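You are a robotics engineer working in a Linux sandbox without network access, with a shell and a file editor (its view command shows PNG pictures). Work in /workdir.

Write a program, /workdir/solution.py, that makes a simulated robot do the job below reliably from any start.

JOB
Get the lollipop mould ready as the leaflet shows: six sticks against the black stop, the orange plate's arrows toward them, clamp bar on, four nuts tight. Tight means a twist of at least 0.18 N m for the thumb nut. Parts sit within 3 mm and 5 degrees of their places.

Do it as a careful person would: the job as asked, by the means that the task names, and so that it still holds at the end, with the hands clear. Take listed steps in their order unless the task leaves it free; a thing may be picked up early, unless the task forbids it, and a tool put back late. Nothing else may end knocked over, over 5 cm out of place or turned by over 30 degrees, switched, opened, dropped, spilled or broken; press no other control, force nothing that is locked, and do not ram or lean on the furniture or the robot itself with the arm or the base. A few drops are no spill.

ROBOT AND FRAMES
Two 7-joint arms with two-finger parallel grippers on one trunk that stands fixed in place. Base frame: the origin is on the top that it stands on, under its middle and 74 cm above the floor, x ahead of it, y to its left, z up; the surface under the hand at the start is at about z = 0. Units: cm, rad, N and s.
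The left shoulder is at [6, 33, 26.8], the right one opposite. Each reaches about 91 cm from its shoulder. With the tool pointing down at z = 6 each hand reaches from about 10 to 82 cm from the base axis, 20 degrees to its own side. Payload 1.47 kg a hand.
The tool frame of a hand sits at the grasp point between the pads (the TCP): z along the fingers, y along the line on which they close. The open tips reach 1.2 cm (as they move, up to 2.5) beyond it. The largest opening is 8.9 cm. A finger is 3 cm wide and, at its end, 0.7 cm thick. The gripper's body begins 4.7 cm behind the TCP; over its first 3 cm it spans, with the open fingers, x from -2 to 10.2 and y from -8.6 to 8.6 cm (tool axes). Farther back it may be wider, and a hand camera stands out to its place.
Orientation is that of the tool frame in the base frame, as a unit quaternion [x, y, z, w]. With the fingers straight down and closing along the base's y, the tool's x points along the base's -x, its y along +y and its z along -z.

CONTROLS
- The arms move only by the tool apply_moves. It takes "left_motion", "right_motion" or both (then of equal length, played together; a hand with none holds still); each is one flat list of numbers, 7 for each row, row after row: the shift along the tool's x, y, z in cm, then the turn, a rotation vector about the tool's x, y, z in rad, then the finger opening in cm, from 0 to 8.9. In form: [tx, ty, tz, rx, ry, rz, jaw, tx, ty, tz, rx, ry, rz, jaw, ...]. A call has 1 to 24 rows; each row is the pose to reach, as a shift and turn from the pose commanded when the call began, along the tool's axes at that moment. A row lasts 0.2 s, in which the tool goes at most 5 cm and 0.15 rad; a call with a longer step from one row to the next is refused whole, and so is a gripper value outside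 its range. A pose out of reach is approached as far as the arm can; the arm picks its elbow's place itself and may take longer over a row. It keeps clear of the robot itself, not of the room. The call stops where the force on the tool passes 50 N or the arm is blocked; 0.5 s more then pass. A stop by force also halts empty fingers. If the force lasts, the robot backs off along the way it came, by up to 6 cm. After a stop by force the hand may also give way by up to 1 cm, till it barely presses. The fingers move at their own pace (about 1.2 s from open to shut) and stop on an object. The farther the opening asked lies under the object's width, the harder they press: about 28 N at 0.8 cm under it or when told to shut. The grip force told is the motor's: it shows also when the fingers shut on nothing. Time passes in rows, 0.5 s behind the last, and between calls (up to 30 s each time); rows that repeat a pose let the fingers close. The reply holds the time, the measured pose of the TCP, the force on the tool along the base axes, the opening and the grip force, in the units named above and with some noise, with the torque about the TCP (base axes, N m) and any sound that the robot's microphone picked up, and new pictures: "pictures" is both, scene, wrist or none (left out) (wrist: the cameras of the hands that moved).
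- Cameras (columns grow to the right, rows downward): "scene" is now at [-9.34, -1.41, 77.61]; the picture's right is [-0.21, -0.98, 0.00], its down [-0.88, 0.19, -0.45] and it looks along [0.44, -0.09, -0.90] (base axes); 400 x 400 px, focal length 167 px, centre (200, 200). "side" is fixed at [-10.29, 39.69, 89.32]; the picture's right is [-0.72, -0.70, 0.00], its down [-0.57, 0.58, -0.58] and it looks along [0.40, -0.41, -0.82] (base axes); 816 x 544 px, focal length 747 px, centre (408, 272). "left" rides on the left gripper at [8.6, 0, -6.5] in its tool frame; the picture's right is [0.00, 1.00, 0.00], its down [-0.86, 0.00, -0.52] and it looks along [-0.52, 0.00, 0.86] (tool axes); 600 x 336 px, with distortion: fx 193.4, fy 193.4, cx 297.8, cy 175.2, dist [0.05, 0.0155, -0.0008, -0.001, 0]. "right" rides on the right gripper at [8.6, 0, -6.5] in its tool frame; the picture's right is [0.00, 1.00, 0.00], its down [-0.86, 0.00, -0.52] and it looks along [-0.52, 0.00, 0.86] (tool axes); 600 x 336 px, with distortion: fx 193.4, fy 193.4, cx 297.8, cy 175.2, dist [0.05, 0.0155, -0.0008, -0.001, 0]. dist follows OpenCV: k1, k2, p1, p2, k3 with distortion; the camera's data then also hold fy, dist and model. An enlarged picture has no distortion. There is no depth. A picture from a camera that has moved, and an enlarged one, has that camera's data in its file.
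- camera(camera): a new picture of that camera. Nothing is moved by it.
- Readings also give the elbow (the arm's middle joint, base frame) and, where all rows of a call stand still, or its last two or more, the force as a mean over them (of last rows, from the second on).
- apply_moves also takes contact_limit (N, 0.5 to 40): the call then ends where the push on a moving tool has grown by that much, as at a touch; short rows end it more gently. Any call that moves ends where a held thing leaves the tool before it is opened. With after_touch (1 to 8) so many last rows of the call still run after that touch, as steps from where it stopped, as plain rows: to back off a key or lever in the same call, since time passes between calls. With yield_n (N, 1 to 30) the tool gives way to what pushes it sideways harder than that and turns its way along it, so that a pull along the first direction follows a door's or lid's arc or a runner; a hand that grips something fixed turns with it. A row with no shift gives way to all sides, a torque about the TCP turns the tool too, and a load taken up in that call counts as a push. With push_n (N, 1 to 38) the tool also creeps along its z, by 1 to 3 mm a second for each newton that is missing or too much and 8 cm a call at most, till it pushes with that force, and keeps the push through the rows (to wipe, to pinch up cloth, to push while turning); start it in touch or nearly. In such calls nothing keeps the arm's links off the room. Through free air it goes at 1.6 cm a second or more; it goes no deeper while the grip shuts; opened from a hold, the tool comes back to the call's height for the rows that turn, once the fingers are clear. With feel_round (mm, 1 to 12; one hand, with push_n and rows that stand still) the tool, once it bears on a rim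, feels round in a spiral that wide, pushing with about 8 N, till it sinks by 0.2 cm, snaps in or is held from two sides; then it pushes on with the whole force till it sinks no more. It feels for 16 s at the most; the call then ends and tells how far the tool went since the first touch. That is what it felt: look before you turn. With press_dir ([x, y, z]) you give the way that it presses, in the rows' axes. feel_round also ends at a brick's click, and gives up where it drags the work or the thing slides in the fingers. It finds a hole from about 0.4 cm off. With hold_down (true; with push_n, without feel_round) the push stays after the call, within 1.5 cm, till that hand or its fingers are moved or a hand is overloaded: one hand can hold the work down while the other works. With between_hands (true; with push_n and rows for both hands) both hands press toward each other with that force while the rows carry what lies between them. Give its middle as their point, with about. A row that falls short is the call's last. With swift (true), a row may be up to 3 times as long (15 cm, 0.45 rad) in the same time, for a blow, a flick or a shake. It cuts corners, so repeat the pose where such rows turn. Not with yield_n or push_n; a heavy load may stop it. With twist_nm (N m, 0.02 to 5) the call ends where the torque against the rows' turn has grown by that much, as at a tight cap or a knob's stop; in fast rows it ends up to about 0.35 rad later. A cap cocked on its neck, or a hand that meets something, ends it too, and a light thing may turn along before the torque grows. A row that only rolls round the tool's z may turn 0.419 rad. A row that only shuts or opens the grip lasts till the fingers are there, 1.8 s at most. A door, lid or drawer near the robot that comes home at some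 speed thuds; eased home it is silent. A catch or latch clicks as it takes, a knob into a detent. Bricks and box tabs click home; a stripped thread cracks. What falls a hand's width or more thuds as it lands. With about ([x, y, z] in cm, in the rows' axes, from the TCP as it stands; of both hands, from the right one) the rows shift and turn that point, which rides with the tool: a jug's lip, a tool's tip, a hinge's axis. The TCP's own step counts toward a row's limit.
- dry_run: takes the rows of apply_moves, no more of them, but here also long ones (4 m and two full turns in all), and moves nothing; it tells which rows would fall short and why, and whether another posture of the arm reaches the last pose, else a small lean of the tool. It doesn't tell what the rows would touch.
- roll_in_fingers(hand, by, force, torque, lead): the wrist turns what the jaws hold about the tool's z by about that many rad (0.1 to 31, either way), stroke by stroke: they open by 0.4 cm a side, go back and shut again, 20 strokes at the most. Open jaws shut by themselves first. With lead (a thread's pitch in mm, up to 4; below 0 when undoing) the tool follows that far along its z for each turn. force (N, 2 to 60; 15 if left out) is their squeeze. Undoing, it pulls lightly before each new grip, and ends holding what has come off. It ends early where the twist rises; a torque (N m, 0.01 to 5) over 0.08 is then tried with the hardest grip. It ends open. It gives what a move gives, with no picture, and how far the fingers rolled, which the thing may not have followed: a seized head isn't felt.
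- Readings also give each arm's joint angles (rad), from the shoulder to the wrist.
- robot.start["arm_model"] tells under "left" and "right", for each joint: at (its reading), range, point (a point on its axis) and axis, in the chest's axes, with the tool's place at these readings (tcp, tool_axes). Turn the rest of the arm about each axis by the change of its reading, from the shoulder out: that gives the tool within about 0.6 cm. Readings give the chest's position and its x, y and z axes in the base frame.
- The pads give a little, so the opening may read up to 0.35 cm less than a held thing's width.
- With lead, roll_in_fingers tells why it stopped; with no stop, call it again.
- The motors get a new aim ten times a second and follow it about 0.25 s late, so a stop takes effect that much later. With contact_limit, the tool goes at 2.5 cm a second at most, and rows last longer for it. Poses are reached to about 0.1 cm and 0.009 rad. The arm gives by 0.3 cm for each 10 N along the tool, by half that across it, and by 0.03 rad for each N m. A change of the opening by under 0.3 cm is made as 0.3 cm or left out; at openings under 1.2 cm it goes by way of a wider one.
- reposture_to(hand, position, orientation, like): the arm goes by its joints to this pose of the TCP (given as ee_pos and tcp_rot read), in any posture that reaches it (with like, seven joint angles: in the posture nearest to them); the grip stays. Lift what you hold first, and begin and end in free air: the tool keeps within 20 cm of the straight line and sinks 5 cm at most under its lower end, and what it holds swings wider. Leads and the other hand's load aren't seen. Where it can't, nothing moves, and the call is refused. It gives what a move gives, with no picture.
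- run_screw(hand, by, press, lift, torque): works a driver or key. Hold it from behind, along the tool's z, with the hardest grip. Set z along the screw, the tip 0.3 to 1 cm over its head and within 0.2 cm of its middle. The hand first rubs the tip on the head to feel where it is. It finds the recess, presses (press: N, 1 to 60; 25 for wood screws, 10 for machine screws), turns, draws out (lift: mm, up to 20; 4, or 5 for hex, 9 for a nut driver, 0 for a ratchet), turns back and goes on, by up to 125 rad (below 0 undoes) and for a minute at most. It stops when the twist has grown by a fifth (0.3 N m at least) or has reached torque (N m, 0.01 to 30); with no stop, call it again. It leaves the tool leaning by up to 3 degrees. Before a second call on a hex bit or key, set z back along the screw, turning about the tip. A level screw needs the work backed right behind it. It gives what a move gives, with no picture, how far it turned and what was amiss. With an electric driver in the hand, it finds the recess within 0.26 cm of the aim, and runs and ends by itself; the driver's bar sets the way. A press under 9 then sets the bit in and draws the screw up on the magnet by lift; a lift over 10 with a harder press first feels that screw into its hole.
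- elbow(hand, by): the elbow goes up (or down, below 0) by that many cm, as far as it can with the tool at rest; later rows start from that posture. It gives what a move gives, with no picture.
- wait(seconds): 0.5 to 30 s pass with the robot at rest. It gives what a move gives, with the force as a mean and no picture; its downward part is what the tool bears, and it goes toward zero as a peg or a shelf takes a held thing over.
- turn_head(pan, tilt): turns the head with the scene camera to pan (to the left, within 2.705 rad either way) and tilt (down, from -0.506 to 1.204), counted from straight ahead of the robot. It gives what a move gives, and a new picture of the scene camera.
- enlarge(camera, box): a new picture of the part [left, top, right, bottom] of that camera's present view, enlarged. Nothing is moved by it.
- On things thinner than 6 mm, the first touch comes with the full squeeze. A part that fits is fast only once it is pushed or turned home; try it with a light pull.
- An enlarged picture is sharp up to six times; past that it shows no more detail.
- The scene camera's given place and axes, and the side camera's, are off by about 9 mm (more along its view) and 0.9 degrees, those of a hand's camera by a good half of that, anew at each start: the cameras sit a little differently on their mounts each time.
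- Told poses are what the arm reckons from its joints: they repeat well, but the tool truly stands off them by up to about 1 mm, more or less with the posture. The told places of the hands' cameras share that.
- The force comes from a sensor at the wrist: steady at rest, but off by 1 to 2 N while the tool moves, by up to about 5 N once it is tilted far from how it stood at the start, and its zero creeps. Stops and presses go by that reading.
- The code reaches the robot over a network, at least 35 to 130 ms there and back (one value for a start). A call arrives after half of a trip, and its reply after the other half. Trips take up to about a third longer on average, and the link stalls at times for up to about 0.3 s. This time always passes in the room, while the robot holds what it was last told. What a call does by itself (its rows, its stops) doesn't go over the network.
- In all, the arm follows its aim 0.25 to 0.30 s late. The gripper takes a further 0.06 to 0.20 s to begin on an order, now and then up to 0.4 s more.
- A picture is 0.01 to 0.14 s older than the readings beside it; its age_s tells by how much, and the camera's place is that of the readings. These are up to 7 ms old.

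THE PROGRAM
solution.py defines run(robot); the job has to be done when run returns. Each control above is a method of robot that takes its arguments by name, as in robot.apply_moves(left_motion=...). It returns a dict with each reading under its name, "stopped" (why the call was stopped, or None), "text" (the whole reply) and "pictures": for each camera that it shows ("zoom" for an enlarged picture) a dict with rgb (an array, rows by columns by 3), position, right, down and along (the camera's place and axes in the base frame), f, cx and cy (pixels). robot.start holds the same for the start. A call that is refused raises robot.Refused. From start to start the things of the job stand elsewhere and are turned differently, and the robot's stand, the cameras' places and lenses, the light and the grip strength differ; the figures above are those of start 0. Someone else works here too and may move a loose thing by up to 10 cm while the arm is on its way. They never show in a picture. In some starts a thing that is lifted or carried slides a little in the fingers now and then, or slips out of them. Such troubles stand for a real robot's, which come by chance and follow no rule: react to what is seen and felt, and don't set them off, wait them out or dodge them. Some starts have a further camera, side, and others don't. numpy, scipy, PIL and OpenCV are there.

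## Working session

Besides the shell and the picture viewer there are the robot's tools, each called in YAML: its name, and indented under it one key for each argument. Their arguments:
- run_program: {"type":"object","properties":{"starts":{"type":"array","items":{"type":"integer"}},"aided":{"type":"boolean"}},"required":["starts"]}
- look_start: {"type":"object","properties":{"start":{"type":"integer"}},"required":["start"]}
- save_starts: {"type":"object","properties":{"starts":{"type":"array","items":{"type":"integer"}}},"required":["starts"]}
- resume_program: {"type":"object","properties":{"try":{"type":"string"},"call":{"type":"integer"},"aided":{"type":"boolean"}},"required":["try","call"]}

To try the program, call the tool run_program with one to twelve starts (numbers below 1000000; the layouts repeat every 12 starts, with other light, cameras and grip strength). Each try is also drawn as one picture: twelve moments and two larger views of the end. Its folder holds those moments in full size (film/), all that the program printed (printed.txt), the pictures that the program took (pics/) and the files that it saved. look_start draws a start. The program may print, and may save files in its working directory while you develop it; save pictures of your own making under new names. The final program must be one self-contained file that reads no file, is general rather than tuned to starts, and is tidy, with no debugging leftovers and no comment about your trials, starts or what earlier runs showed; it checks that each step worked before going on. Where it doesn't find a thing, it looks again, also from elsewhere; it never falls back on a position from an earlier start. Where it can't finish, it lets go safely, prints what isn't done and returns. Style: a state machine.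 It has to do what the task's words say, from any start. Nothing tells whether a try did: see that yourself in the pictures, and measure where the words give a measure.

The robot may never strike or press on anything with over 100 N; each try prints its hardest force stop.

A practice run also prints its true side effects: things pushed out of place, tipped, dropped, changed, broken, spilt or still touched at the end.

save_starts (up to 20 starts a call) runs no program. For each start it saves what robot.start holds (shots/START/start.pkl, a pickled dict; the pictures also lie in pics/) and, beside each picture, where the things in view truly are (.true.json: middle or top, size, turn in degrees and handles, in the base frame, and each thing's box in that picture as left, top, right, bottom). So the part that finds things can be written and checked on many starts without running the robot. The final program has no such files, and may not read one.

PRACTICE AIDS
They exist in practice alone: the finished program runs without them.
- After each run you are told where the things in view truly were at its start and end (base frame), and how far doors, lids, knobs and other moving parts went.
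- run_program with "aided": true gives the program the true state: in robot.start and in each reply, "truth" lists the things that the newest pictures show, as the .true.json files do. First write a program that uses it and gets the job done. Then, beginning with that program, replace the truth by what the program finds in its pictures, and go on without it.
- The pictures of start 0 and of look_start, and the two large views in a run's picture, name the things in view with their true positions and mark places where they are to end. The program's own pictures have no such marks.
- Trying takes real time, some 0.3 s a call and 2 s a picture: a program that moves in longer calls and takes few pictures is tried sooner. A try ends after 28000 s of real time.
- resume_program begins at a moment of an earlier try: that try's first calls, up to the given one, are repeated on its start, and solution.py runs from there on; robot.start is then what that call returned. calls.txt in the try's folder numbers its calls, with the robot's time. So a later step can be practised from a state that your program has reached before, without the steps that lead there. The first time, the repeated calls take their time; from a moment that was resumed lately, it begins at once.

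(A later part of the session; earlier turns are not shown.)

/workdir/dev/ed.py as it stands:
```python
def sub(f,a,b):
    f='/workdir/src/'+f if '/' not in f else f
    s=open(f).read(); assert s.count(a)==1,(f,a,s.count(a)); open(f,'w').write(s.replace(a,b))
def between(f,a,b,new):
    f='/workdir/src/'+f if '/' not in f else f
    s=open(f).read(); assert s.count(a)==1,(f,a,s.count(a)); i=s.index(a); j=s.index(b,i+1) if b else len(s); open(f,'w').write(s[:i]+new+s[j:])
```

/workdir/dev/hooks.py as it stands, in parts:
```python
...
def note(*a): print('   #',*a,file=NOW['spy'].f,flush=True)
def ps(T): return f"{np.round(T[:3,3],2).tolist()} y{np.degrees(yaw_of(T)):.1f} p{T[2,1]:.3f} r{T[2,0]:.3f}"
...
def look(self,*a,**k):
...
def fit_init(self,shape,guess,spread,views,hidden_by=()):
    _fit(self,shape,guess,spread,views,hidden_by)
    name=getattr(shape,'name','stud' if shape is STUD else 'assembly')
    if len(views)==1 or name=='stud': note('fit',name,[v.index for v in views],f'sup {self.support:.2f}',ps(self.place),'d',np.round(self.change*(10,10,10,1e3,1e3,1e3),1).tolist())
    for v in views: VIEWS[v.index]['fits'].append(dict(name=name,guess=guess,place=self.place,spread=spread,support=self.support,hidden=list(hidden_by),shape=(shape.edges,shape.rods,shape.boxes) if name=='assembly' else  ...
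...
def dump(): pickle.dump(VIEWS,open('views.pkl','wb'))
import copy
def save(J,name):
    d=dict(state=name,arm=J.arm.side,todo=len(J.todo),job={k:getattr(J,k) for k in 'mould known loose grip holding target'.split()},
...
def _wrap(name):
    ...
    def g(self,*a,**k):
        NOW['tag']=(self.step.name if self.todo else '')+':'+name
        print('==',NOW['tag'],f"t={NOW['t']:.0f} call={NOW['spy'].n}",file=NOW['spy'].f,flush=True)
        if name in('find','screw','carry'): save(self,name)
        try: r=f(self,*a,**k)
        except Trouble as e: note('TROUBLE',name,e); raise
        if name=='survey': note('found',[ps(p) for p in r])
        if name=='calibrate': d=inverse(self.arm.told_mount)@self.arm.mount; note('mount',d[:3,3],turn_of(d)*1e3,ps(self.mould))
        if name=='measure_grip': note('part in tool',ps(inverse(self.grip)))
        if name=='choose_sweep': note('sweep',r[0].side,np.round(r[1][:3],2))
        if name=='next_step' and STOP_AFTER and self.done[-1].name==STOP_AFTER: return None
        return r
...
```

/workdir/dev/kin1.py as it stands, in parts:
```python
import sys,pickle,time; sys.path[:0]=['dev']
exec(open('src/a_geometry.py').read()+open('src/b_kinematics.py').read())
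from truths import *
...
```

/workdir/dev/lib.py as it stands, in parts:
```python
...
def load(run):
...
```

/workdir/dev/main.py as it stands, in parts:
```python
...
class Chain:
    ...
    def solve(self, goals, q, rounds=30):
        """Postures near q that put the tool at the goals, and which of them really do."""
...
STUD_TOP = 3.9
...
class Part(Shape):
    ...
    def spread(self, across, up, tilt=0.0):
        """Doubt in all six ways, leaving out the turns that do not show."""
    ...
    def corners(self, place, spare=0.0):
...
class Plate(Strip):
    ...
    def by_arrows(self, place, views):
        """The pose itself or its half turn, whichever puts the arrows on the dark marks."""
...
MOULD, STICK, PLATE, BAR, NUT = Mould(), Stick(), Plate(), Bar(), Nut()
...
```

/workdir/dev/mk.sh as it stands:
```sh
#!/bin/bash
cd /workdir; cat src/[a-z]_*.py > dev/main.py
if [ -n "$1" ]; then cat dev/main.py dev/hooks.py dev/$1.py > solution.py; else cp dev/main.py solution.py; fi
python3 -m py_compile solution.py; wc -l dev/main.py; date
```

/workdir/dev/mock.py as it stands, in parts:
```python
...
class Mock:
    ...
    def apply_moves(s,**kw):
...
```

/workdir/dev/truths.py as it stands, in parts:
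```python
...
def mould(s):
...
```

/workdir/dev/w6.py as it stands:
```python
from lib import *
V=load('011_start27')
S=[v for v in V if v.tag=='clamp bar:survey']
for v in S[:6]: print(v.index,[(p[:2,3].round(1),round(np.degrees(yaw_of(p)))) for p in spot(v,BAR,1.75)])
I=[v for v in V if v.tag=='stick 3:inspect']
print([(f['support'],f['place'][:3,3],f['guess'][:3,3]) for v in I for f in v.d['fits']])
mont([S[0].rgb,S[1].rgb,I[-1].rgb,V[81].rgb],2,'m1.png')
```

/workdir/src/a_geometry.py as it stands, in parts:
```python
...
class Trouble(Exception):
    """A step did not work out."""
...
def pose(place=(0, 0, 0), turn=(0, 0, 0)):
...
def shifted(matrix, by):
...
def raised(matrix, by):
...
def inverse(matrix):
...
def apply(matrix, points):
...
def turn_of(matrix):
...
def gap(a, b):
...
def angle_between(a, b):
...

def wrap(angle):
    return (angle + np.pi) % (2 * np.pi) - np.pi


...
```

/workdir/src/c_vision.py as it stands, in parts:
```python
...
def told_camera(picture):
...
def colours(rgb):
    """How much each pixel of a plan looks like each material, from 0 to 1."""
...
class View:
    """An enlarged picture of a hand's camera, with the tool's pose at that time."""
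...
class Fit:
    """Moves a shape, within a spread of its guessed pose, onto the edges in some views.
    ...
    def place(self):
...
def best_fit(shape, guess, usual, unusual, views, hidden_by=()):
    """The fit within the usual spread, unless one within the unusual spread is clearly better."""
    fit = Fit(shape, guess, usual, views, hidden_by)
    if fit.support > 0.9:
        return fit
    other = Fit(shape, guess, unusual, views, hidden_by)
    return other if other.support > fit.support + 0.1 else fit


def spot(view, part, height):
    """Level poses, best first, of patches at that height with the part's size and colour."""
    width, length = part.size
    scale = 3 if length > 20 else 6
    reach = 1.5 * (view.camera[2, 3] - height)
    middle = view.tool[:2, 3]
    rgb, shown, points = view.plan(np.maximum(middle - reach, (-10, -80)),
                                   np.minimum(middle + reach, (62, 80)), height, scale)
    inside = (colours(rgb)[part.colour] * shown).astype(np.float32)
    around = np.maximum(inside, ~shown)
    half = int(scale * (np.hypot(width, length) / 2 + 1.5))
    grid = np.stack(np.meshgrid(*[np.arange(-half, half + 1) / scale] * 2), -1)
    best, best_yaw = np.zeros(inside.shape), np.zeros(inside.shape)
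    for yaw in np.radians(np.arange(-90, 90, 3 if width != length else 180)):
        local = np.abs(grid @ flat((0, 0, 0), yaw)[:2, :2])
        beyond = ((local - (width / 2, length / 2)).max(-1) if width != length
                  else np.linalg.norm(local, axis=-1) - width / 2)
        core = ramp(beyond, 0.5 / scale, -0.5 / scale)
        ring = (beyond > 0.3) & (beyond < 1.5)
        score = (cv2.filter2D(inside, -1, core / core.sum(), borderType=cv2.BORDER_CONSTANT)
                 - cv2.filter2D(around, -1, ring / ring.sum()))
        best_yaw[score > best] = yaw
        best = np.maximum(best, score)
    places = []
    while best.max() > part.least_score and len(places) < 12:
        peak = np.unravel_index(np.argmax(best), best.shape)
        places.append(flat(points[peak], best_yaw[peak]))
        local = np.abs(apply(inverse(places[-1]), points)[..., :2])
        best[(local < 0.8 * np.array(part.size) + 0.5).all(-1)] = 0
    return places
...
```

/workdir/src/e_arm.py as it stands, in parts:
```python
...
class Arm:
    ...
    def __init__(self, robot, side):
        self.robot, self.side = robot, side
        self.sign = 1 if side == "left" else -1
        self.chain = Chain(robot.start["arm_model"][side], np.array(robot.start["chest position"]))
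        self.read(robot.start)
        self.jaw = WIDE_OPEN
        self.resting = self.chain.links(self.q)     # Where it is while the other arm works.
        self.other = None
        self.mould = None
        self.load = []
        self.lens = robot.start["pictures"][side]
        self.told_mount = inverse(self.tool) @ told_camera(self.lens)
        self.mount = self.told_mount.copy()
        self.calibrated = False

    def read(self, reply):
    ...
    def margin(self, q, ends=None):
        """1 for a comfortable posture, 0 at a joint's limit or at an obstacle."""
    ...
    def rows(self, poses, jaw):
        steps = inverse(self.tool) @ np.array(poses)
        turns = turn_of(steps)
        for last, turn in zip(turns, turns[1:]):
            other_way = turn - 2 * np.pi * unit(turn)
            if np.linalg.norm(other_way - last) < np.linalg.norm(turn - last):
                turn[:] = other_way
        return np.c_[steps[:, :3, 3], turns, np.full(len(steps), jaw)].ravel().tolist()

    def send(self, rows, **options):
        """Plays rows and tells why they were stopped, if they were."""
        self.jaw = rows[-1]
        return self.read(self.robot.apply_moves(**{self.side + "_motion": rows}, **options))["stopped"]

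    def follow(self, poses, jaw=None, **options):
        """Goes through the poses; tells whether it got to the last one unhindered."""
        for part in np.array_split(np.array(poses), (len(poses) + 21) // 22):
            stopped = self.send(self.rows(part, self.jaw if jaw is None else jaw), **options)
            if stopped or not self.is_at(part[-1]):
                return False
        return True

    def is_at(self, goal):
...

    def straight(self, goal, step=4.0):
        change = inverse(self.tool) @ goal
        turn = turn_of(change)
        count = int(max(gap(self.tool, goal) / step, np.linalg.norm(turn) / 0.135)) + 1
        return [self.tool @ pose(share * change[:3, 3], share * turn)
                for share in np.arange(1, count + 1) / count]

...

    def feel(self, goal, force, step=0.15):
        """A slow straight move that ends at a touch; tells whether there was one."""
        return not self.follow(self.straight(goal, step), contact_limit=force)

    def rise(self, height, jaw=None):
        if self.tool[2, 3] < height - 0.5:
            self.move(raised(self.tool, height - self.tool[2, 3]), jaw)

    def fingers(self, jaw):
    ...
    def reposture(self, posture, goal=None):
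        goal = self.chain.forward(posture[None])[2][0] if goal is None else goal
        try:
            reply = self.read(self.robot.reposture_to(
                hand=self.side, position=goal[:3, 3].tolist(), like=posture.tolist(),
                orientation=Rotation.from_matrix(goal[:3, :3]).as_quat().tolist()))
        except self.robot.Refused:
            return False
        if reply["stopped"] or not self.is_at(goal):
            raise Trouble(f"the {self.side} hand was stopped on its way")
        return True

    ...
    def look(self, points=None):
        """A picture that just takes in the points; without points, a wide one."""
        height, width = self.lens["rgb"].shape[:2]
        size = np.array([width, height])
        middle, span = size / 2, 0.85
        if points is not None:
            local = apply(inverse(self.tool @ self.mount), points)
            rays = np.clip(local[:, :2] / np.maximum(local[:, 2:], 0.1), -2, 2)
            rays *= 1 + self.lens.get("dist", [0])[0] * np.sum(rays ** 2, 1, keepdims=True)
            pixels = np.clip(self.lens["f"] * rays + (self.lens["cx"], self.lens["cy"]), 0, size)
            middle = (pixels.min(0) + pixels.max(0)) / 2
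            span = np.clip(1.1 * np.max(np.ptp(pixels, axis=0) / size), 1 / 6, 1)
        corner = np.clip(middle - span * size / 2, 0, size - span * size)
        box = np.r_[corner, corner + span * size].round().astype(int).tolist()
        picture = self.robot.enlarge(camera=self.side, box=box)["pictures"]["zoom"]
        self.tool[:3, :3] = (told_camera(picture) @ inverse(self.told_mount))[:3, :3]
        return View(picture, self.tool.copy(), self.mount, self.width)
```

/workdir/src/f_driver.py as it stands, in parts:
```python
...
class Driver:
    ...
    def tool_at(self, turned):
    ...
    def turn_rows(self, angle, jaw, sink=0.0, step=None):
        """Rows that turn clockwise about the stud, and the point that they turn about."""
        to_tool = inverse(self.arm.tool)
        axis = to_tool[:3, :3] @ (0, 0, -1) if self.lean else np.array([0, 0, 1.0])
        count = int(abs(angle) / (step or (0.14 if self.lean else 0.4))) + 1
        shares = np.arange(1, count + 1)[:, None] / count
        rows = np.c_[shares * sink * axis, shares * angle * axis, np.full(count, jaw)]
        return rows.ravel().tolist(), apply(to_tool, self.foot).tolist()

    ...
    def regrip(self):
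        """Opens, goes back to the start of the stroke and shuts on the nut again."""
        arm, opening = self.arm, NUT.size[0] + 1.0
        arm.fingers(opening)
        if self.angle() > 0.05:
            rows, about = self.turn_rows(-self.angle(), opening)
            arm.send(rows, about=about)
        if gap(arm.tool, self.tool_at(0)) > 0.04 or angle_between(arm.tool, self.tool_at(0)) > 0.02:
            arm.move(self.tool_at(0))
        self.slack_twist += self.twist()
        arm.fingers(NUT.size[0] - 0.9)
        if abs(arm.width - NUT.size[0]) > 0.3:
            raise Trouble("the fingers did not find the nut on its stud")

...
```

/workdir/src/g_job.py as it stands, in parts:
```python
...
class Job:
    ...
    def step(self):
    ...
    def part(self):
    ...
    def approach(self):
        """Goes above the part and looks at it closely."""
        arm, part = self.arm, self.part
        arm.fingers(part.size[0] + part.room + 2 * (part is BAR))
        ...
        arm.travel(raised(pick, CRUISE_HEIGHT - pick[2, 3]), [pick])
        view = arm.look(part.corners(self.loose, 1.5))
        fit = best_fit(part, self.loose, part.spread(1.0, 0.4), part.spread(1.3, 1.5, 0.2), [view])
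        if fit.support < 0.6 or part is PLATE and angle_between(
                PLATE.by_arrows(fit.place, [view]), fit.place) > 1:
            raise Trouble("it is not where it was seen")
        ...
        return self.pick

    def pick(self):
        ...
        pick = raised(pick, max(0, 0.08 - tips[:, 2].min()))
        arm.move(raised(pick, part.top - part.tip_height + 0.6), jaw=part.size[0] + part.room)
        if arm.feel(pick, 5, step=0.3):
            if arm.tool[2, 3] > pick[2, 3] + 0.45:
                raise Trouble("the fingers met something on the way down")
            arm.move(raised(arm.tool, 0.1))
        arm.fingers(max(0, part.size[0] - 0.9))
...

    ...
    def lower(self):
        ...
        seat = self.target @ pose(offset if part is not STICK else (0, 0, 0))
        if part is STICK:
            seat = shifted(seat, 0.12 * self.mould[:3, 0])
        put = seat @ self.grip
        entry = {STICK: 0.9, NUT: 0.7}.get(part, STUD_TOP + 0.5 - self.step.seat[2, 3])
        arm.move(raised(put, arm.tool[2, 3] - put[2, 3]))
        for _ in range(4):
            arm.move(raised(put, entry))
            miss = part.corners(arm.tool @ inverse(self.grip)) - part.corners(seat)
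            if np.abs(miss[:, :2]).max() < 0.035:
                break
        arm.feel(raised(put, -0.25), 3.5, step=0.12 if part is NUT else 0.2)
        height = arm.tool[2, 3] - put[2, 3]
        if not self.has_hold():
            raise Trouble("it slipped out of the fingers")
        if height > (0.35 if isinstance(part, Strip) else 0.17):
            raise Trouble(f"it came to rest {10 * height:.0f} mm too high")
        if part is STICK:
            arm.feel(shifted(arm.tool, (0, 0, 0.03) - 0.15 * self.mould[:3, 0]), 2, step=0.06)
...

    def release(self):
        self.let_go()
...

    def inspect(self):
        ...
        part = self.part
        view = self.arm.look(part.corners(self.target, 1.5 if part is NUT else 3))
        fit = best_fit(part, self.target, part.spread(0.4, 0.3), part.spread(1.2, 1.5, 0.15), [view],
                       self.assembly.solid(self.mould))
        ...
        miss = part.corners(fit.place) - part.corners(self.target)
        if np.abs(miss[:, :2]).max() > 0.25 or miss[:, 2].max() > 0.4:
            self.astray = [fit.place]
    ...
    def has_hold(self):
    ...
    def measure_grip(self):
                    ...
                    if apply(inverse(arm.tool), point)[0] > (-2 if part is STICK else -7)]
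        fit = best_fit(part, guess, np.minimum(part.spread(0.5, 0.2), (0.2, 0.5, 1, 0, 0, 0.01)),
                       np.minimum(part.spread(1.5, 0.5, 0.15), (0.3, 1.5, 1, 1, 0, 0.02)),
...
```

View /workdir/dev/m1.png

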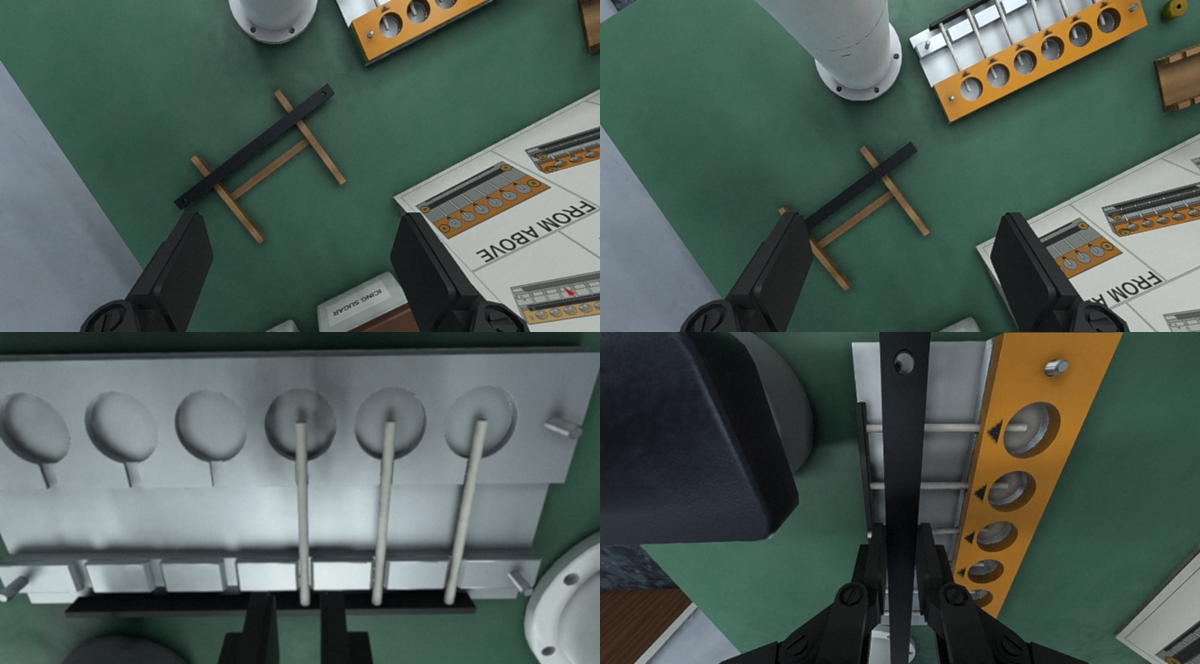

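```bash
cd /workdir/dev && python3 - <<'E'
from ed import *
sub('c_vision.py','''    inside = (colours(rgb)[part.colour] * shown).astype(np.float32)
    around = np.maximum(inside, ~shown)
''','''    likeness = np.where(shown, colours(rgb)[part.colour], 0.3).astype(np.float32)
''')
sub('c_vision.py','np.zeros(inside.shape), np.zeros(inside.shape)','np.zeros(shown.shape), np.zeros(shown.shape)')
sub('c_vision.py','''        score = (cv2.filter2D(inside, -1, core / core.sum(), borderType=cv2.BORDER_CONSTANT)
                 - cv2.filter2D(around, -1, ring / ring.sum()))
''','''        score = cv2.filter2D(likeness, -1, core / core.sum() - ring / ring.sum(),
                             borderType=cv2.BORDER_CONSTANT)
''')
sub('c_vision.py','''    fit = Fit(shape, guess, usual, views, hidden_by)
    if fit.support > 0.9:
        return fit
    other = Fit(shape, guess, unusual, views, hidden_by)
    return other if other.support > fit.support + 0.1 else fit
''','''    fit = Fit(shape, guess, usual, views, hidden_by)
    clearly = 0.1 if len(views) == 1 else 0.03
    if fit.support + clearly >= 1:
        return fit
    other = Fit(shape, guess, unusual, views, hidden_by)
    return other if other.support > fit.support + clearly else fit
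''')
# aim tracking
sub('e_arm.py','''        self.read(robot.start)
''','''        self.read(robot.start)
        self.aim = self.tool                        # The commanded pose; the tool scatters round it.
''')
sub('e_arm.py','steps = inverse(self.tool) @ np.array(poses)','steps = inverse(self.aim) @ np.array(poses)')
between('e_arm.py','    def send(','    def follow','''    def send(self, rows, **options):
        """Plays rows and tells why they were stopped, if they were."""
        reply = self.read(self.robot.apply_moves(**{self.side + "_motion": rows}, **options))
        pivot = pose(options.get("about", (0, 0, 0)))
        self.aim = self.aim @ pivot @ pose(rows[-7:-4], rows[-4:-1]) @ inverse(pivot)
        settled = not reply["stopped"] and self.is_at(self.aim)
        self.aim = between(self.aim, self.tool, 0.25 if settled else 1)
        self.jaw = rows[-1]
        return reply["stopped"]

''')
between('e_arm.py','    def straight(','    def feel','''    def straight(self, goals, step=4.0):
        poses = []
        for a, b in zip([self.aim, *goals], goals):
            count = int(max(gap(a, b) / step, angle_between(a, b) / 0.135)) + 1
            poses += [between(a, b, share) for share in np.arange(1, count + 1) / count]
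        return poses

    def move(self, *goals, jaw=None):
        """Straight moves through free air."""
        if not self.follow(self.straight(goals), jaw):
            raise Trouble(f"the {self.side} hand was stopped on its way")

''')
sub('e_arm.py','self.straight(goal, step), contact','self.straight([goal], step), contact')
sub('e_arm.py','''    def rise(self, height, jaw=None):
        if self.tool[2, 3] < height - 0.5:
            self.move(raised(self.tool, height - self.tool[2, 3]), jaw)
''','''    def rise(self, height):
        if self.aim[2, 3] < height - 0.5:
            self.move(raised(self.aim, height - self.aim[2, 3]))
''')
sub('e_arm.py','''        except self.robot.Refused:
            return False
''','''        except self.robot.Refused:
            return False
        self.aim = self.tool
''')
sub('e_arm.py','''        self.tool[:3, :3] = (told_camera(picture) @ inverse(self.told_mount))[:3, :3]
        return View(picture, self.tool.copy(), self.mount, self.width)
''','''        self.tool = told_camera(picture) @ inverse(self.told_mount)
        return View(picture, self.tool, self.mount, self.width)

    def look_twice(self, points):
        """Pictures of the points from here and from a step aside, which tell their height."""
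        first = self.look(points)
        sides = np.array([self.aim @ pose((0, y, 0)) for y in (5, -5)])
        q, reached = self.chain.solve(sides, np.array([self.q, self.q]))
        self.move(sides[np.argmax(np.where(reached, self.margin(q), -9))])
        return [first, self.look(points)]
''')
sub('a_geometry.py','''def wrap(''','''def between(a, b, share):
    change = inverse(a) @ b
    return a @ pose(share * change[:3, 3], share * turn_of(change))


def wrap(''')
sub('f_driver.py','to_tool = inverse(self.arm.tool)','to_tool = inverse(self.arm.aim)')
sub('f_driver.py','''gap(arm.tool, self.tool_at(0)) > 0.04 or angle_between(arm.tool, self.tool_at(0)) > 0.02''','''gap(arm.aim, self.tool_at(0)) > 0.05 or angle_between(arm.aim, self.tool_at(0)) > 0.02''')
sub('g_job.py','''        view = arm.look(part.corners(self.loose, 1.5))
        fit = best_fit(part, self.loose, part.spread(1.0, 0.4), part.spread(1.3, 1.5, 0.2), [view])
        if fit.support < 0.6 or part is PLATE and angle_between(
                PLATE.by_arrows(fit.place, [view]), fit.place) > 1:''','''        views = arm.look_twice(part.corners(self.loose, 1.5))
        fit = best_fit(part, self.loose, part.spread(1.0, 0.4), part.spread(1.3, 1.5, 0.2), views)
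        if fit.support < 0.6 or part is PLATE and angle_between(
                PLATE.by_arrows(fit.place, views), fit.place) > 1:''')
sub('g_job.py','''        arm.move(raised(pick, part.top - part.tip_height + 0.6), jaw=part.size[0] + part.room)
''','''        arm.move(raised(pick, 5), raised(pick, part.top - part.tip_height + 0.6),
                 jaw=part.size[0] + part.room)
''')
sub('g_job.py','arm.move(raised(arm.tool, 0.1))','arm.move(raised(arm.aim, 0.1))')
between('g_job.py','        if part is STICK:\n            seat = shifted','    def release','''        if part is STICK:
            seat = shifted(seat, 0.4 * self.mould[:3, 0])
        put = seat @ self.grip
        entry = {STICK: 1.1, NUT: 0.7}.get(part, STUD_TOP + 0.5 - self.step.seat[2, 3])
        arm.move(raised(put, arm.aim[2, 3] - put[2, 3]), raised(put, entry))
        arm.feel(raised(put, -0.3), 3.5, step=0.12 if part is NUT else 0.2)
        height = arm.tool[2, 3] - put[2, 3]
        if not self.has_hold():
            raise Trouble("it slipped out of the fingers")
        if height > (0.17 if part is NUT else 0.35):
            raise Trouble(f"it came to rest {10 * height:.0f} mm too high")
        if part is STICK:
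            arm.move(raised(arm.aim, 0.08))
            arm.feel(shifted(arm.aim, -0.9 * self.mould[:3, 0]), 2, step=0.06)
        return self.release

''')
sub('g_job.py','''        view = self.arm.look(part.corners(self.target, 1.5 if part is NUT else 3))
        fit = best_fit(part, self.target, part.spread(0.4, 0.3), part.spread(1.2, 1.5, 0.15), [view],''',
'''        views = self.arm.look_twice(part.corners(self.target, 1.5))
        fit = best_fit(part, self.target, part.spread(0.4, 0.3), part.spread(1.2, 1.5, 0.15), views,''')
sub('g_job.py','np.abs(miss[:, :2]).max() > 0.25 or miss[:, 2].max() > 0.4','np.abs(miss[:, :2]).max() > 0.22 or miss[:, 2].max() > 0.25')
sub('g_job.py','''        fit = best_fit(part, guess, np.minimum(part.spread(0.5, 0.2), (0.2, 0.5, 1, 0, 0, 0.01)),''',
'''        fit = best_fit(part, guess, np.minimum(part.spread(0.5, 0.01), (0.2, 0.5, 1, 0, 0, 0.01)),''')
sub('/workdir/dev/hooks.py','''        if name=='measure_grip': note('part in tool',ps(inverse(self.grip)))
''','''        if name=='measure_grip': note('part in tool',ps(inverse(self.grip)),'true',truth_near(self.arm.tool,self.arm.tool@inverse(self.grip),self.part))
        if name=='approach': note('true',truth_near(self.loose,self.loose,self.part))
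        if name=='inspect': note('true',truth_near(self.target,self.target,self.part))
''')
sub('/workdir/dev/hooks.py','''import copy
''','''def truth_near(frame,place,part):
    key={STICK:'lollipop stick',PLATE:'top plate',BAR:'clamp bar',NUT:'thumb nut'}[part]
    T=[t for t in NOW['truth'] or [] if key in t['name']]
    if not T: return None
    t=min(T,key=lambda t:np.linalg.norm(t['centre']-place[:3,3]))
    return apply(inverse(frame),np.array(t['centre'])-(0,0,part.middle)).round(2).tolist(),t['yaw']
''')
sub('/workdir/dev/hooks.py',"if len(views)==1 or name=='stud':","if not NOW['tag'].endswith('survey'):")
E
grep -n "jaw=\|rise(" ../src/*.py | grep -v "def "; python3 - <<'E'
import pickle,json,glob
d=json.load(open(glob.glob('/workdir/runs/011_start27/pics/*zoom*.json')[0])); print(d)
E
python3 w6.py; python3 w3.py | head -12; cd ..; python3 dev/mock.py 0 3
```

```text
../src/e_arm.py:183:        self.rise(CRUISE_HEIGHT)
../src/g_job.py:113:                 jaw=part.size[0] + part.room)
../src/g_job.py:126:        arm.rise(CARRY_HEIGHT)
../src/g_job.py:134:        arm.rise(CARRY_HEIGHT)
../src/g_job.py:174:        self.arm.rise(CRUISE_HEIGHT)
../src/g_job.py:198:        arm.rise(CRUISE_HEIGHT)
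../src/g_job.py:217:        self.arm.rise(CRUISE_HEIGHT)
{'position': [4.81, -8.73, 18.71], 'right': [0.0379, 0.9993, 0.0023], 'down': [0.8669, -0.034, 0.4973], 'along': [0.497, -0.0169, -0.8676], 'f': 391.2, 'cx': 312.7, 'cy': 207.3, 'age_s': 0.026}
70 [(array([ 23.3, -46. ]), 9)]
71 [(array([ 23.3, -45. ]), 9)]
72 []
73 []
74 []
75 []
[(np.float64(0.8060758086423991), array([ 13.419, -13.153,   1.925]), array([ 13.427, -13.156,   1.975])), (np.float64(0.6609940106648217), array([ 13.358, -13.17 ,   2.433]), array([ 13.427, -13.156,   1.975]))]
12 |mou 1 |sti 6 |nut 4 |ora 1 |cla 1 
13 |mou 1 |sti 6 |nut 4 |ora 1 |cla 1 
14 |mou 1 |sti 5 |nut 4 |ora 1 |cla 1 
15 |mou 1 |sti 6 |nut 3 |ora 1 |cla 1 
16 |mou 1 |sti 6 |nut 3 |ora 0 |cla 0 
17 |mou 1 |sti 6 |nut 2 |ora 1 |cla 1 
18 |mou 1 |sti 6 |nut 3 |ora 1 |cla 1 
19 |mou 1 |sti 6 |nut 3 |ora 1 |cla 0 
20 |mou 1 |sti 6 |nut 2 |ora 1 |cla 1 
21 |mou 1 |sti 5 |nut 3 |ora 1 |cla 0 
22 |mou 1 |sti 5 |nut 2 |ora 1 |cla 0 
23 |mou 1 |sti 6 |nut 4 |ora 1 |cla 1 
The mould is ready.
0 sim 685 cpu 8 {'r': 32, 'a': 359, 'short': 0} sL sL sL sL sL sL oR cR0.5 nL [L0 4.9] nL [L0 3.1] nL [L0 4.9] nL-0.3 [L0 4.2]
The mould is ready.
3 sim 884 cpu 10 {'r': 33, 'a': 547, 'short': 0} sL sL sL sL sL sL oR cR nL [L0 4.9] nL-0.3 [L-0.5 1.4] nL-0.3 [L0 3.7] nL-0.3 [L0 1.0]
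```

```bash
cd /workdir && dev/mk.sh t_dev
```

```text
1407 dev/main.py
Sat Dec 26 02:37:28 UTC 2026
```

run_program:
  starts: [24,34,27,31]
  aided: true

```text
start 24: the program ran to its end; ended at 70 s after 61 calls; force stops 0; side effects: none; picture: runs/013_start24/film.png
truly, at the start (base frame, cm): lollipop mould base middle [18.7, -8.5, 2.0], turned -91.0 degrees; lollipop stick middle [32.4, 24.1, 1.9], turned -80.0 degrees; lollipop stick middle [33.0, 20.6, 1.9], turned -80.0 degrees; lollipop stick middle [33.7, 17.0, 1.9], turned -80.0 degrees; lollipop stick middle [34.3, 13.5, 1.9], turned -80.0 degrees; lollipop stick middle [34.9, 9.9, 1.9], turned -80.0 degrees; lollipop stick middle [35.6, 6.4, 1.9], turned -80.0 degrees; mould top plate middle [31.6, -43.6, 1.9], turned -114.0 degrees; clamp bar middle [24.3, -40.3, 1.8], turned -114.0 degrees; thumb nut middle [30.4, 30.5, 0.8], turned -100.0 degrees; thumb nut middle [16.9, 14.9, 0.8], turned -102.0 degrees; thumb nut middle [19.2, 9.8, 0.8], turned -81.0 degrees; thumb nut middle [35.3, -2.0, 0.8], turned -116.0 degrees; mould leaflet middle [52.0, -7.2, 13.3], turned -90.0 degrees; stick rest middle [34.0, 15.2, 1.1], turned -80.0 degrees; cocoa butter tub middle [63.5, 23.5, 4.8], turned -90.0 degrees
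truly, at the end (base frame, cm): lollipop mould base middle [18.7, -8.5, 2.0], turned -91.0 degrees; lollipop stick middle [32.4, 24.1, 1.9], turned -80.0 degrees; lollipop stick middle [33.0, 20.6, 1.9], turned -80.0 degrees; lollipop stick middle [33.6, 17.1, 1.9], turned -80.0 degrees; lollipop stick middle [34.3, 13.5, 1.9], turned -80.0 degrees; lollipop stick middle [34.9, 10.0, 1.9], turned -80.0 degrees; lollipop stick middle [35.1, 6.4, 1.9], turned -80.0 degrees; mould top plate middle [31.6, -43.6, 1.9], turned -114.0 degrees; clamp bar middle [24.3, -40.3, 1.8], turned -114.0 degrees; thumb nut middle [30.4, 30.5, 0.8], turned -100.0 degrees; thumb nut middle [16.9, 14.9, 0.8], turned -102.0 degrees; thumb nut middle [19.2, 9.8, 0.8], turned -81.0 degrees; thumb nut middle [35.3, -2.0, 0.8], turned -116.0 degrees; milk powder tub middle [63.5, -62.0, 4.8], turned -90.0 degrees; plate rest middle [27.9, -42.0, 0.7], turned -114.0 degrees; icing sugar tub middle [63.5, -43.5, 4.8], turned -90.0 degrees
stick 1: it came to rest 11 mm too high
stick 1: it came to rest 10 mm too high
stick 1: it came to rest 10 mm too high
Not done: stick 1, stick 2, stick 3, stick 4, stick 5, stick 6, orange plate, clamp bar, nut 1, nut 2, nut 3, nut 4
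sim 70s real 70s

start 34: the program ran to its end; ended at 87 s after 67 calls; force stops 0; side effects: none; picture: runs/013_start34/film.png
truly, at the start (base frame, cm): lollipop mould base middle [20.1, 14.8, 2.0], turned -96.0 degrees; lollipop stick middle [35.8, 55.6, 1.9], turned -94.0 degrees; lollipop stick middle [35.5, 52.1, 1.9], turned -94.0 degrees; lollipop stick middle [35.3, 48.5, 1.9], turned -94.0 degrees; lollipop stick middle [35.0, 44.9, 1.9], turned -94.0 degrees; lollipop stick middle [34.7, 41.3, 1.9], turned -94.0 degrees; lollipop stick middle [34.5, 37.7, 1.9], turned -94.0 degrees; mould top plate middle [22.1, -18.9, 1.9], turned -91.0 degrees; clamp bar middle [14.1, -18.9, 1.8], turned -91.0 degrees; thumb nut middle [19.0, 48.4, 0.8], turned -72.0 degrees; thumb nut middle [16.7, 35.5, 0.8], turned -68.0 degrees; thumb nut middle [18.9, 42.1, 0.8], turned -109.0 degrees; thumb nut middle [31.7, 25.3, 0.8], turned -88.0 degrees; mould leaflet middle [52.8, 18.1, 13.3], turned -92.0 degrees; icing sugar tub middle [63.5, -18.5, 4.8], turned -90.0 degrees; plate rest middle [18.1, -18.9, 0.7], turned -91.0 degrees
truly, at the end (base frame, cm): lollipop mould base middle [20.1, 14.8, 2.0], turned -96.0 degrees; lollipop stick middle [35.8, 55.6, 1.9], turned -94.0 degrees; lollipop stick middle [35.5, 52.0, 1.9], turned -94.0 degrees; lollipop stick middle [35.2, 48.4, 1.9], turned -94.0 degrees; lollipop stick middle [35.0, 44.9, 1.9], turned -94.0 degrees; lollipop stick middle [34.7, 41.1, 1.9], turned -94.0 degrees; lollipop stick middle [34.5, 37.7, 1.9], turned -94.0 degrees; mould top plate middle [22.1, -18.9, 1.9], turned -91.0 degrees; clamp bar middle [14.1, -18.9, 1.8], turned -91.0 degrees; thumb nut middle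 [19.0, 48.4, 0.8], turned -72.0 degrees; thumb nut middle [16.7, 35.5, 0.8], turned -68.0 degrees; thumb nut middle [18.9, 42.1, 0.8], turned -109.0 degrees; thumb nut middle [31.7, 25.3, 0.8], turned -88.0 degrees; stick rest middle [35.1, 46.6, 1.1], turned -94.0 degrees; sprinkles tub middle [63.5, 67.0, 4.8], turned -90.0 degrees; cocoa butter tub middle [63.5, 48.5, 4.8], turned -90.0 degrees
stick 1: it came to rest 9 mm too high
stick 1: it came to rest 8 mm too high
stick 1: it came to rest 7 mm too high
Not done: stick 1, stick 2, stick 3, stick 4, stick 5, stick 6, orange plate, clamp bar, nut 1, nut 2, nut 3, nut 4
sim 87s real 86s

start 27: the program ran to its end; ended at 135 s after 120 calls; force stops 0; side effects: none; picture: runs/013_start27/film.png
truly, at the start (base frame, cm): lollipop mould base middle [14.6, -11.2, 2.0], turned -92.0 degrees; lollipop stick middle [33.9, 24.5, 1.9], turned -98.0 degrees; lollipop stick middle [33.4, 21.0, 1.9], turned -98.0 degrees; lollipop stick middle [32.8, 17.4, 1.9], turned -98.0 degrees; lollipop stick middle [32.3, 13.8, 1.9], turned -98.0 degrees; lollipop stick middle [31.8, 10.3, 1.9], turned -98.0 degrees; lollipop stick middle [31.3, 6.7, 1.9], turned -98.0 degrees; mould top plate middle [31.3, -45.2, 1.9], turned -82.0 degrees; clamp bar middle [23.3, -46.3, 1.8], turned -82.0 degrees; thumb nut middle [22.8, 28.1, 0.8], turned -113.0 degrees; thumb nut middle [6.0, 11.8, 0.8], turned -51.0 degrees; thumb nut middle [14.7, 9.2, 0.8], turned -101.0 degrees; thumb nut middle [21.6, 9.3, 0.8], turned -98.0 degrees; mould leaflet middle [50.2, -9.6, 13.3], turned -90.0 degrees; stick rest middle [32.6, 15.6, 1.1], turned -98.0 degrees; cocoa butter tub middle [58.5, 23.5, 4.8], turned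 -90.0 degrees
truly, at the end (base frame, cm): lollipop mould base middle [14.6, -11.2, 2.0], turned -92.0 degrees; lollipop stick middle [33.9, 24.8, 1.9], turned -98.0 degrees; lollipop stick middle [33.3, 21.2, 1.9], turned -98.0 degrees; lollipop stick middle [32.8, 17.6, 1.9], turned -98.0 degrees; lollipop stick middle [32.7, 14.0, 1.9], turned -99.0 degrees; lollipop stick middle [13.3, -17.1, 2.0], turned -92.0 degrees; lollipop stick middle [13.2, -21.1, 2.0], turned -92.0 degrees; mould top plate middle [31.3, -45.2, 1.9], turned -82.0 degrees; clamp bar middle [23.3, -46.3, 1.8], turned -82.0 degrees; thumb nut middle [22.8, 28.1, 0.8], turned -113.0 degrees; thumb nut middle [6.0, 11.8, 0.8], turned -51.0 degrees; thumb nut middle [14.7, 9.2, 0.8], turned -101.0 degrees; thumb nut middle [21.6, 9.3, 0.8], turned -98.0 degrees; milk powder tub middle [58.5, -62.0, 4.8], turned -90.0 degrees; plate rest middle [27.3, -45.7, 0.7], turned -82.0 degrees; icing sugar tub middle [58.5, -43.5, 4.8], turned -90.0 degrees
stick 2: it came to rest 6 mm too high
stick 2: it came to rest 6 mm too high
stick 3: it came to rest 6 mm too high
stick 3: it came to rest 6 mm too high
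stick 3: it came to rest 6 mm too high
Not done: stick 3, stick 4, stick 5, stick 6, orange plate, clamp bar, nut 1, nut 2, nut 3, nut 4
sim 135s real 135s

start 31: the program ran to its end; ended at 102 s after 84 calls; force stops 0; side effects: none; picture: runs/013_start31/film.png
truly, at the start (base frame, cm): lollipop mould base middle [25.3, -9.9, 2.0], turned -83.0 degrees; lollipop stick middle [37.6, 29.6, 1.9], turned -82.0 degrees; lollipop stick middle [38.1, 26.1, 1.9], turned -82.0 degrees; lollipop stick middle [38.6, 22.5, 1.9], turned -82.0 degrees; lollipop stick middle [39.1, 18.9, 1.9], turned -82.0 degrees; lollipop stick middle [39.6, 15.4, 1.9], turned -82.0 degrees; lollipop stick middle [40.2, 11.8, 1.9], turned -82.0 degrees; mould top plate middle [28.8, -45.7, 1.9], turned -66.0 degrees; clamp bar middle [21.5, -49.0, 1.8], turned -66.0 degrees; thumb nut middle [21.1, 32.1, 0.8], turned -63.0 degrees; thumb nut middle [23.3, 23.8, 0.8], turned -66.0 degrees; thumb nut middle [20.3, 14.7, 0.8], turned -99.0 degrees; thumb nut middle [22.0, 9.7, 0.8], turned -69.0 degrees; mould leaflet middle [61.9, -10.2, 13.3], turned -93.0 degrees; stick rest middle [38.9, 20.7, 1.1], turned -82.0 degrees; sprinkles tub middle [68.5, 42.0, 4.8], turned -90.0 degrees
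truly, at the end (base frame, cm): lollipop mould base middle [25.3, -9.9, 2.0], turned -83.0 degrees; lollipop stick middle [37.6, 29.7, 1.9], turned -82.0 degrees; lollipop stick middle [38.1, 26.1, 1.9], turned -82.0 degrees; lollipop stick middle [38.6, 22.6, 1.9], turned -82.0 degrees; lollipop stick middle [39.1, 19.0, 1.9], turned -82.0 degrees; lollipop stick middle [40.9, 15.5, 1.9], turned -82.0 degrees; lollipop stick middle [25.6, -20.0, 2.0], turned -83.0 degrees; mould top plate middle [28.8, -45.7, 1.9], turned -66.0 degrees; clamp bar middle [21.5, -49.0, 1.8], turned -66.0 degrees; thumb nut middle [21.1, 32.1, 0.8], turned -63.0 degrees; thumb nut middle [23.3, 23.8, 0.8], turned -66.0 degrees; thumb nut middle [20.3, 14.7, 0.8], turned -99.0 degrees; thumb nut middle [22.0, 9.7, 0.8], turned -69.0 degrees; plate rest middle [25.2, -47.4, 0.7], turned -66.0 degrees; blue plug middle [30.6, 88.5, 0.6], turned -90.0 degrees; milk powder tub middle [68.5, -62.0, 4.8], turned -90.0 degrees
stick 2: it came to rest 5 mm too high
stick 2: it came to rest 8 mm too high
stick 2: it came to rest 11 mm too high
Not done: stick 2, stick 3, stick 4, stick 5, stick 6, orange plate, clamp bar, nut 1, nut 2, nut 3, nut 4
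sim 102s real 100s
```

```bash
cd /workdir && cat > dev/tr.sh <<'E'
#!/bin/bash
# tr.sh run from-pattern nlines
sed -n "/$2/,\$p" /workdir/runs/$1/trace.txt | grep -v "dry_r every\|enlar" | sed 's/ q\[[^]]*\]//; s/stopped in row \([0-9]*\) ([a-z]* hand):/STOP\1/; s/the force on the tool changed.*/force/; s/; the commanded.*//; s/ apply / /; s/ p-\?0.000 r-\?0.000//' | cut -c1-${4:-170} | head -${3:-40}
E
chmod +x dev/tr.sh; dev/tr.sh 013_start24 "stick 1:approach" 34; dev/tr.sh 013_start27 "stick 1:lower" 50
```

```text
== stick 1:approach t=32 call=25
26 36.4 L1 [23.95,8.0,26.98] y17.1 l0.40 w1.95 g0.2 F[0.3,-0.1,-0.2] T[0.04,0.05,-0.02] 
27 38.0 repos L0 [35.67,6.43,11.95] y10.3 l0.01 w1.95 g0.1 F[-0.2,-0.1,-0.2] T[0.02,-0.02,0.01] 
29 39.0 L2 [34.75,11.38,11.98] y10.3 l0.00 w1.95 g0.0 F[-0.1,-0.2,-0.5] T[0.04,-0.01,0.0] 
   # fit stick [8, 9] sup 0.98 [35.63, 6.46, 1.97] y-80.0 d [-0.5, -0.1, 0.5, 0.0, 0.0, -1.3]
   # true ([0.05, -0.04, -0.07], -80.0)
== stick 1:pick t=39 call=30
31 40.3 L3 [35.68,6.42,5.36] y9.8 l-0.00 w1.95 g0.2 F[0.4,-0.5,0.1] T[0.08,0.06,0.01] 
32 41.9 L5 [35.67,6.42,3.87] y9.9 l-0.00 w1.95 g0.1 F[-0.2,-0.4,-0.1] T[0.06,-0.02,0.01] 
33 43.3 L1 [35.67,6.42,3.87] y9.9 l-0.00 w0.49 g22.0 F[-0.3,-0.3,-0.1] T[0.05,-0.05,0.01] 
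34 44.3 L2 [35.58,6.5,8.67] y9.8 l-0.00 w0.49 g22.6 F[0.2,-0.7,-0.3] T[0.1,0.02,0.0] 
== stick 1:carry t=44 call=34
36 46.6 L8 [17.57,-18.39,8.53] y-1.4 l-0.00 w0.49 g22.2 F[0.6,-0.6,-0.1] T[0.09,0.08,0.0] 
== stick 1:track_mould t=47 call=36
   # fit mould [10] sup 0.92 [18.64, -8.44, 0.04] y-1.6 d [-0.1, -0.2, 0.1, -0.3, -0.3, -0.7]
== stick 1:lower t=47 call=37
== stick 1:measure_grip t=47 call=37
   # fit stick [11] sup 0.77 [17.45, -18.38, 6.64] y-91.8 p-0.000 r0.003 d [-0.0, -0.8, -0.0, 0.0, -0.0, -6.1]
   # fit stick [11] sup 0.89 [17.91, -18.38, 6.71] y-91.5 p0.362 r0.002 d [-0.2, 3.8, 0.7, 370.8, 0.0, -0.8]
   # part in tool [-0.43, 0.04, 1.84] y90.0 p-0.362 r0.000 true ([0.18, 0.0, 1.85], -91.0)
39 48.1 L4 [18.12,-18.47,4.97] y-1.8 l0.37 w0.49 g22.1 F[-0.9,0.6,3.9] T[0.09,-0.18,0.01] 
40 49.1 L7 [18.13,-18.46,4.96] y-1.6 l0.37 w0.49 g22.0 F[-0.2,-0.1,0.8] T[0.12,-0.06,-0.02] STOP2 force
   # TROUBLE lower it came to rest 11 mm too high
== stick 1:recover t=49 call=40
== stick 1:carry t=49 call=40
41 49.9 L1 [18.14,-18.45,8.6] y-1.6 l0.37 w0.49 g22.2 F[-0.5,-0.7,-0.1] T[0.13,-0.08,-0.04] 
43 50.8 L1 [17.72,-18.46,8.57] y-1.8 l0.38 w0.49 g22.5 F[-0.1,-0.4,0.0] T[0.09,-0.02,-0.03] 
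== stick 1:track_mould t=51 call=43
   # fit mould [12] sup 0.89 [18.66, -8.46, 0.02] y-1.6 p-0.001 r0.000 d [0.2, -0.2, -0.1, -1.2, -0.2, 0.6]
   # fit mould [12] sup 0.89 [18.66, -8.46, 0.02] y-1.6 p-0.001 r0.000 d [0.2, -0.2, -0.2, -1.2, -0.2, 0.6]
== stick 1:lower t=51 call=44
== stick 1:measure_grip t=51 call=44
   # fit stick [13] sup 0.71 [17.05, -18.39, 6.71] y-91.3 p-0.005 r0.000 d [0.0, -4.1, 0.0, -0.0, 0.0, 5.8]
   # fit stick [13] sup 0.78 [17.05, -18.38, 6.97] y-91.3 p-0.018 r-0.000 d [-0.1, -4.0, 2.6, -12.9, -0.0, 6.5]
== stick 1:lower t=52 call=37
== stick 1:measure_grip t=52 call=37
   # fit stick [11] sup 0.77 [13.63, -21.06, 6.76] y87.9 p0.001 r-0.000 d [-0.2, -2.3, -0.0, 0.0, 0.0, -1.4]
   # fit stick [11] sup 0.86 [13.49, -21.06, 6.83] y88.3 p0.077 r0.000 d [-0.3, -0.9, 0.8, 76.5, -0.0, 5.4]
   # part in tool [0.23, 0.03, 1.93] y90.1 true ([-0.1, 0.08, 1.89], -92.0)
39 53.0 L2 [13.45,-21.03,4.99] y177.9 l0.00 w0.48 g26.1 F[-0.1,0.0,-0.1] T[0.0,-0.02,0.0] 
40 55.5 L8 [13.34,-21.1,3.83] y177.9 l0.00 w0.48 g26.2 F[0.1,0.0,0.7] T[-0.01,0.02,0.0] STOP8 force
41 57.1 L1 [13.33,-21.1,3.83] y177.9 l0.00 w0.48 g25.7 F[-0.2,-0.1,0.4] T[0.02,-0.02,0.01] 
42 58.8 L16 [13.18,-21.12,3.86] y177.9 l0.00 w0.48 g26.3 F[0.6,-0.4,0.2] T[-0.01,-0.03,0.01] STOP5 force
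== stick 1:release t=59 call=42
43 60.0 L1 [13.18,-21.12,3.85] y177.9 l0.00 w1.4 g0.0 F[-0.2,-0.1,0.0] T[0.02,-0.02,0.01] 
44 61.2 L3 [13.21,-21.04,11.94] y177.9 l0.00 w1.4 g0.0 F[0.0,-0.1,0.2] T[0.01,0.01,0.01] 
== stick 1:inspect t=61 call=44
46 62.3 L2 [13.39,-16.1,11.97] y177.9 l0.00 w1.4 g0.0 F[0.0,0.0,-0.1] T[0.0,-0.01,0.01] 
   # fit stick [12, 13] sup 0.80 [13.24, -21.07, 1.95] y88.0 d [0.5, -0.4, -0.1, -0.0, 0.0, -0.3]
   # fit stick [12, 13] sup 0.82 [13.28, -21.07, 2.06] y87.9 p-0.017 r0.000 d [0.6, -0.8, 1.0, -17.0, 0.0, -1.7]
   # true ([0.02, -0.0, 0.04], -92.0)
== stick 1:next_step t=62 call=47
== stick 2:find t=62 call=47
== stick 2:approach t=62 call=47
48 63.7 L1 [13.39,-16.07,11.94] y177.9 l0.00 w2.0 g0.0 F[0.0,-0.1,0.0] T[0.01,0.0,0.0] 
49 65.5 repos L0 [31.76,10.39,12.01] y171.9 l-0.00 w2.0 g0.1 F[-0.1,-0.2,-0.1] T[0.02,-0.01,0.0] 
51 66.6 L2 [31.02,5.36,11.98] y171.9 l-0.00 w2.0 g0.0 F[0.0,-0.1,0.3] T[0.01,0.01,0.01] 
   # fit stick [14, 15] sup 0.97 [31.86, 10.45, 1.92] y81.9 d [1.1, -0.7, -0.9, -0.0, 0.0, 1.1]
   # fit stick [14, 15] sup 0.97 [31.87, 10.45, 1.94] y81.8 p-0.009 r0.000 d [1.1, -0.8, -0.7, -9.5, 0.0, -0.6]
   # true ([-0.06, 0.05, -0.02], -98.0)
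== stick 2:pick t=67 call=52
53 68.0 L3 [31.87,10.44,5.24] y171.9 l0.00 w2.0 g0.0 F[-0.2,-0.2,0.1] T[0.03,0.0,0.0] 
54 69.6 L5 [31.89,10.42,3.79] y171.9 l0.00 w2.0 g0.1 F[-0.2,0.1,0.0] T[-0.02,-0.03,-0.01] 
55 71.0 L1 [31.9,10.41,3.8] y171.9 l0.00 w0.48 g25.9 F[-0.1,0.1,0.1] T[-0.01,-0.03,-0.01] 
56 72.0 L2 [31.87,10.44,8.68] y171.9 l0.00 w0.48 g25.8 F[0.0,0.0,-0.2] T[0.0,-0.01,0.0] 
== stick 2:carry t=72 call=56
58 74.6 L9 [13.39,-17.17,8.63] y178.2 l0.00 w0.48 g26.7 F[0.1,-0.2,0.3] T[0.02,0.0,0.0] 
== stick 2:track_mould t=75 call=58
   # fit assembly [16] sup 0.83 [14.4, -11.2, -0.02] y-2.1 p-0.001 r-0.001 d [-0.4, -0.4, 0.2, -1.1, 0.9, -1.8]
   # fit assembly [16] sup 0.83 [14.4, -11.2, -0.02] y-2.1 p-0.001 r-0.001 d [-0.4, -0.4, 0.2, -1.1, 0.9, -1.8]
== stick 2:lower t=75 call=59
== stick 2:measure_grip t=75 call=59
   # fit stick [17] sup 0.77 [13.26, -17.13, 6.84] y88.1 p0.003 r-0.005 d [0.0, 1.5, -0.0, 0.0, 0.0, -0.6]
   # fit stick [17] sup 0.87 [13.19, -17.13, 6.89] y88.3 p0.048 r-0.005 d [-0.0, 2.2, 0.5, 44.7, 0.0, 2.7]
   # part in tool [-0.17, 0.03, 1.87] y90.0 p-0.001 r0.000 true ([-0.22, 0.1, 1.91], -92.0)
61 76.1 L2 [13.88,-17.15,5.05] y178.1 l0.00 w0.48 g26.0 F[0.0,-0.2,0.1] T[0.02,0.0,-0.01] 
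62 77.9 L8 [13.91,-17.14,4.47] y178.1 l0.00 w0.48 g25.8 F[0.2,-0.1,0.8] T[0.02,-0.02,0.01] STOP6 force
   # TROUBLE lower it came to rest 6 mm too high
== stick 2:recover t=78 call=62
== stick 2:carry t=78 call=62
63 78.9 L2 [13.92,-17.19,8.57] y178.1 l0.00 w0.48 g26.4 F[0.1,-0.2,-0.2] T[0.04,0.02,0.0] 
65 79.8 L1 [13.43,-17.16,8.62] y178.1 l0.00 w0.48 g25.8 F[0.1,0.0,-0.1] T[0.0,0.02,0.0] 
== stick 2:track_mould t=80 call=65
   # fit assembly [18] sup 0.82 [14.47, -11.17, -0.04] y-2.0 p0.000 r-0.001 d [0.7, 0.4, -0.2, 0.3, 0.9, 1.6]
```

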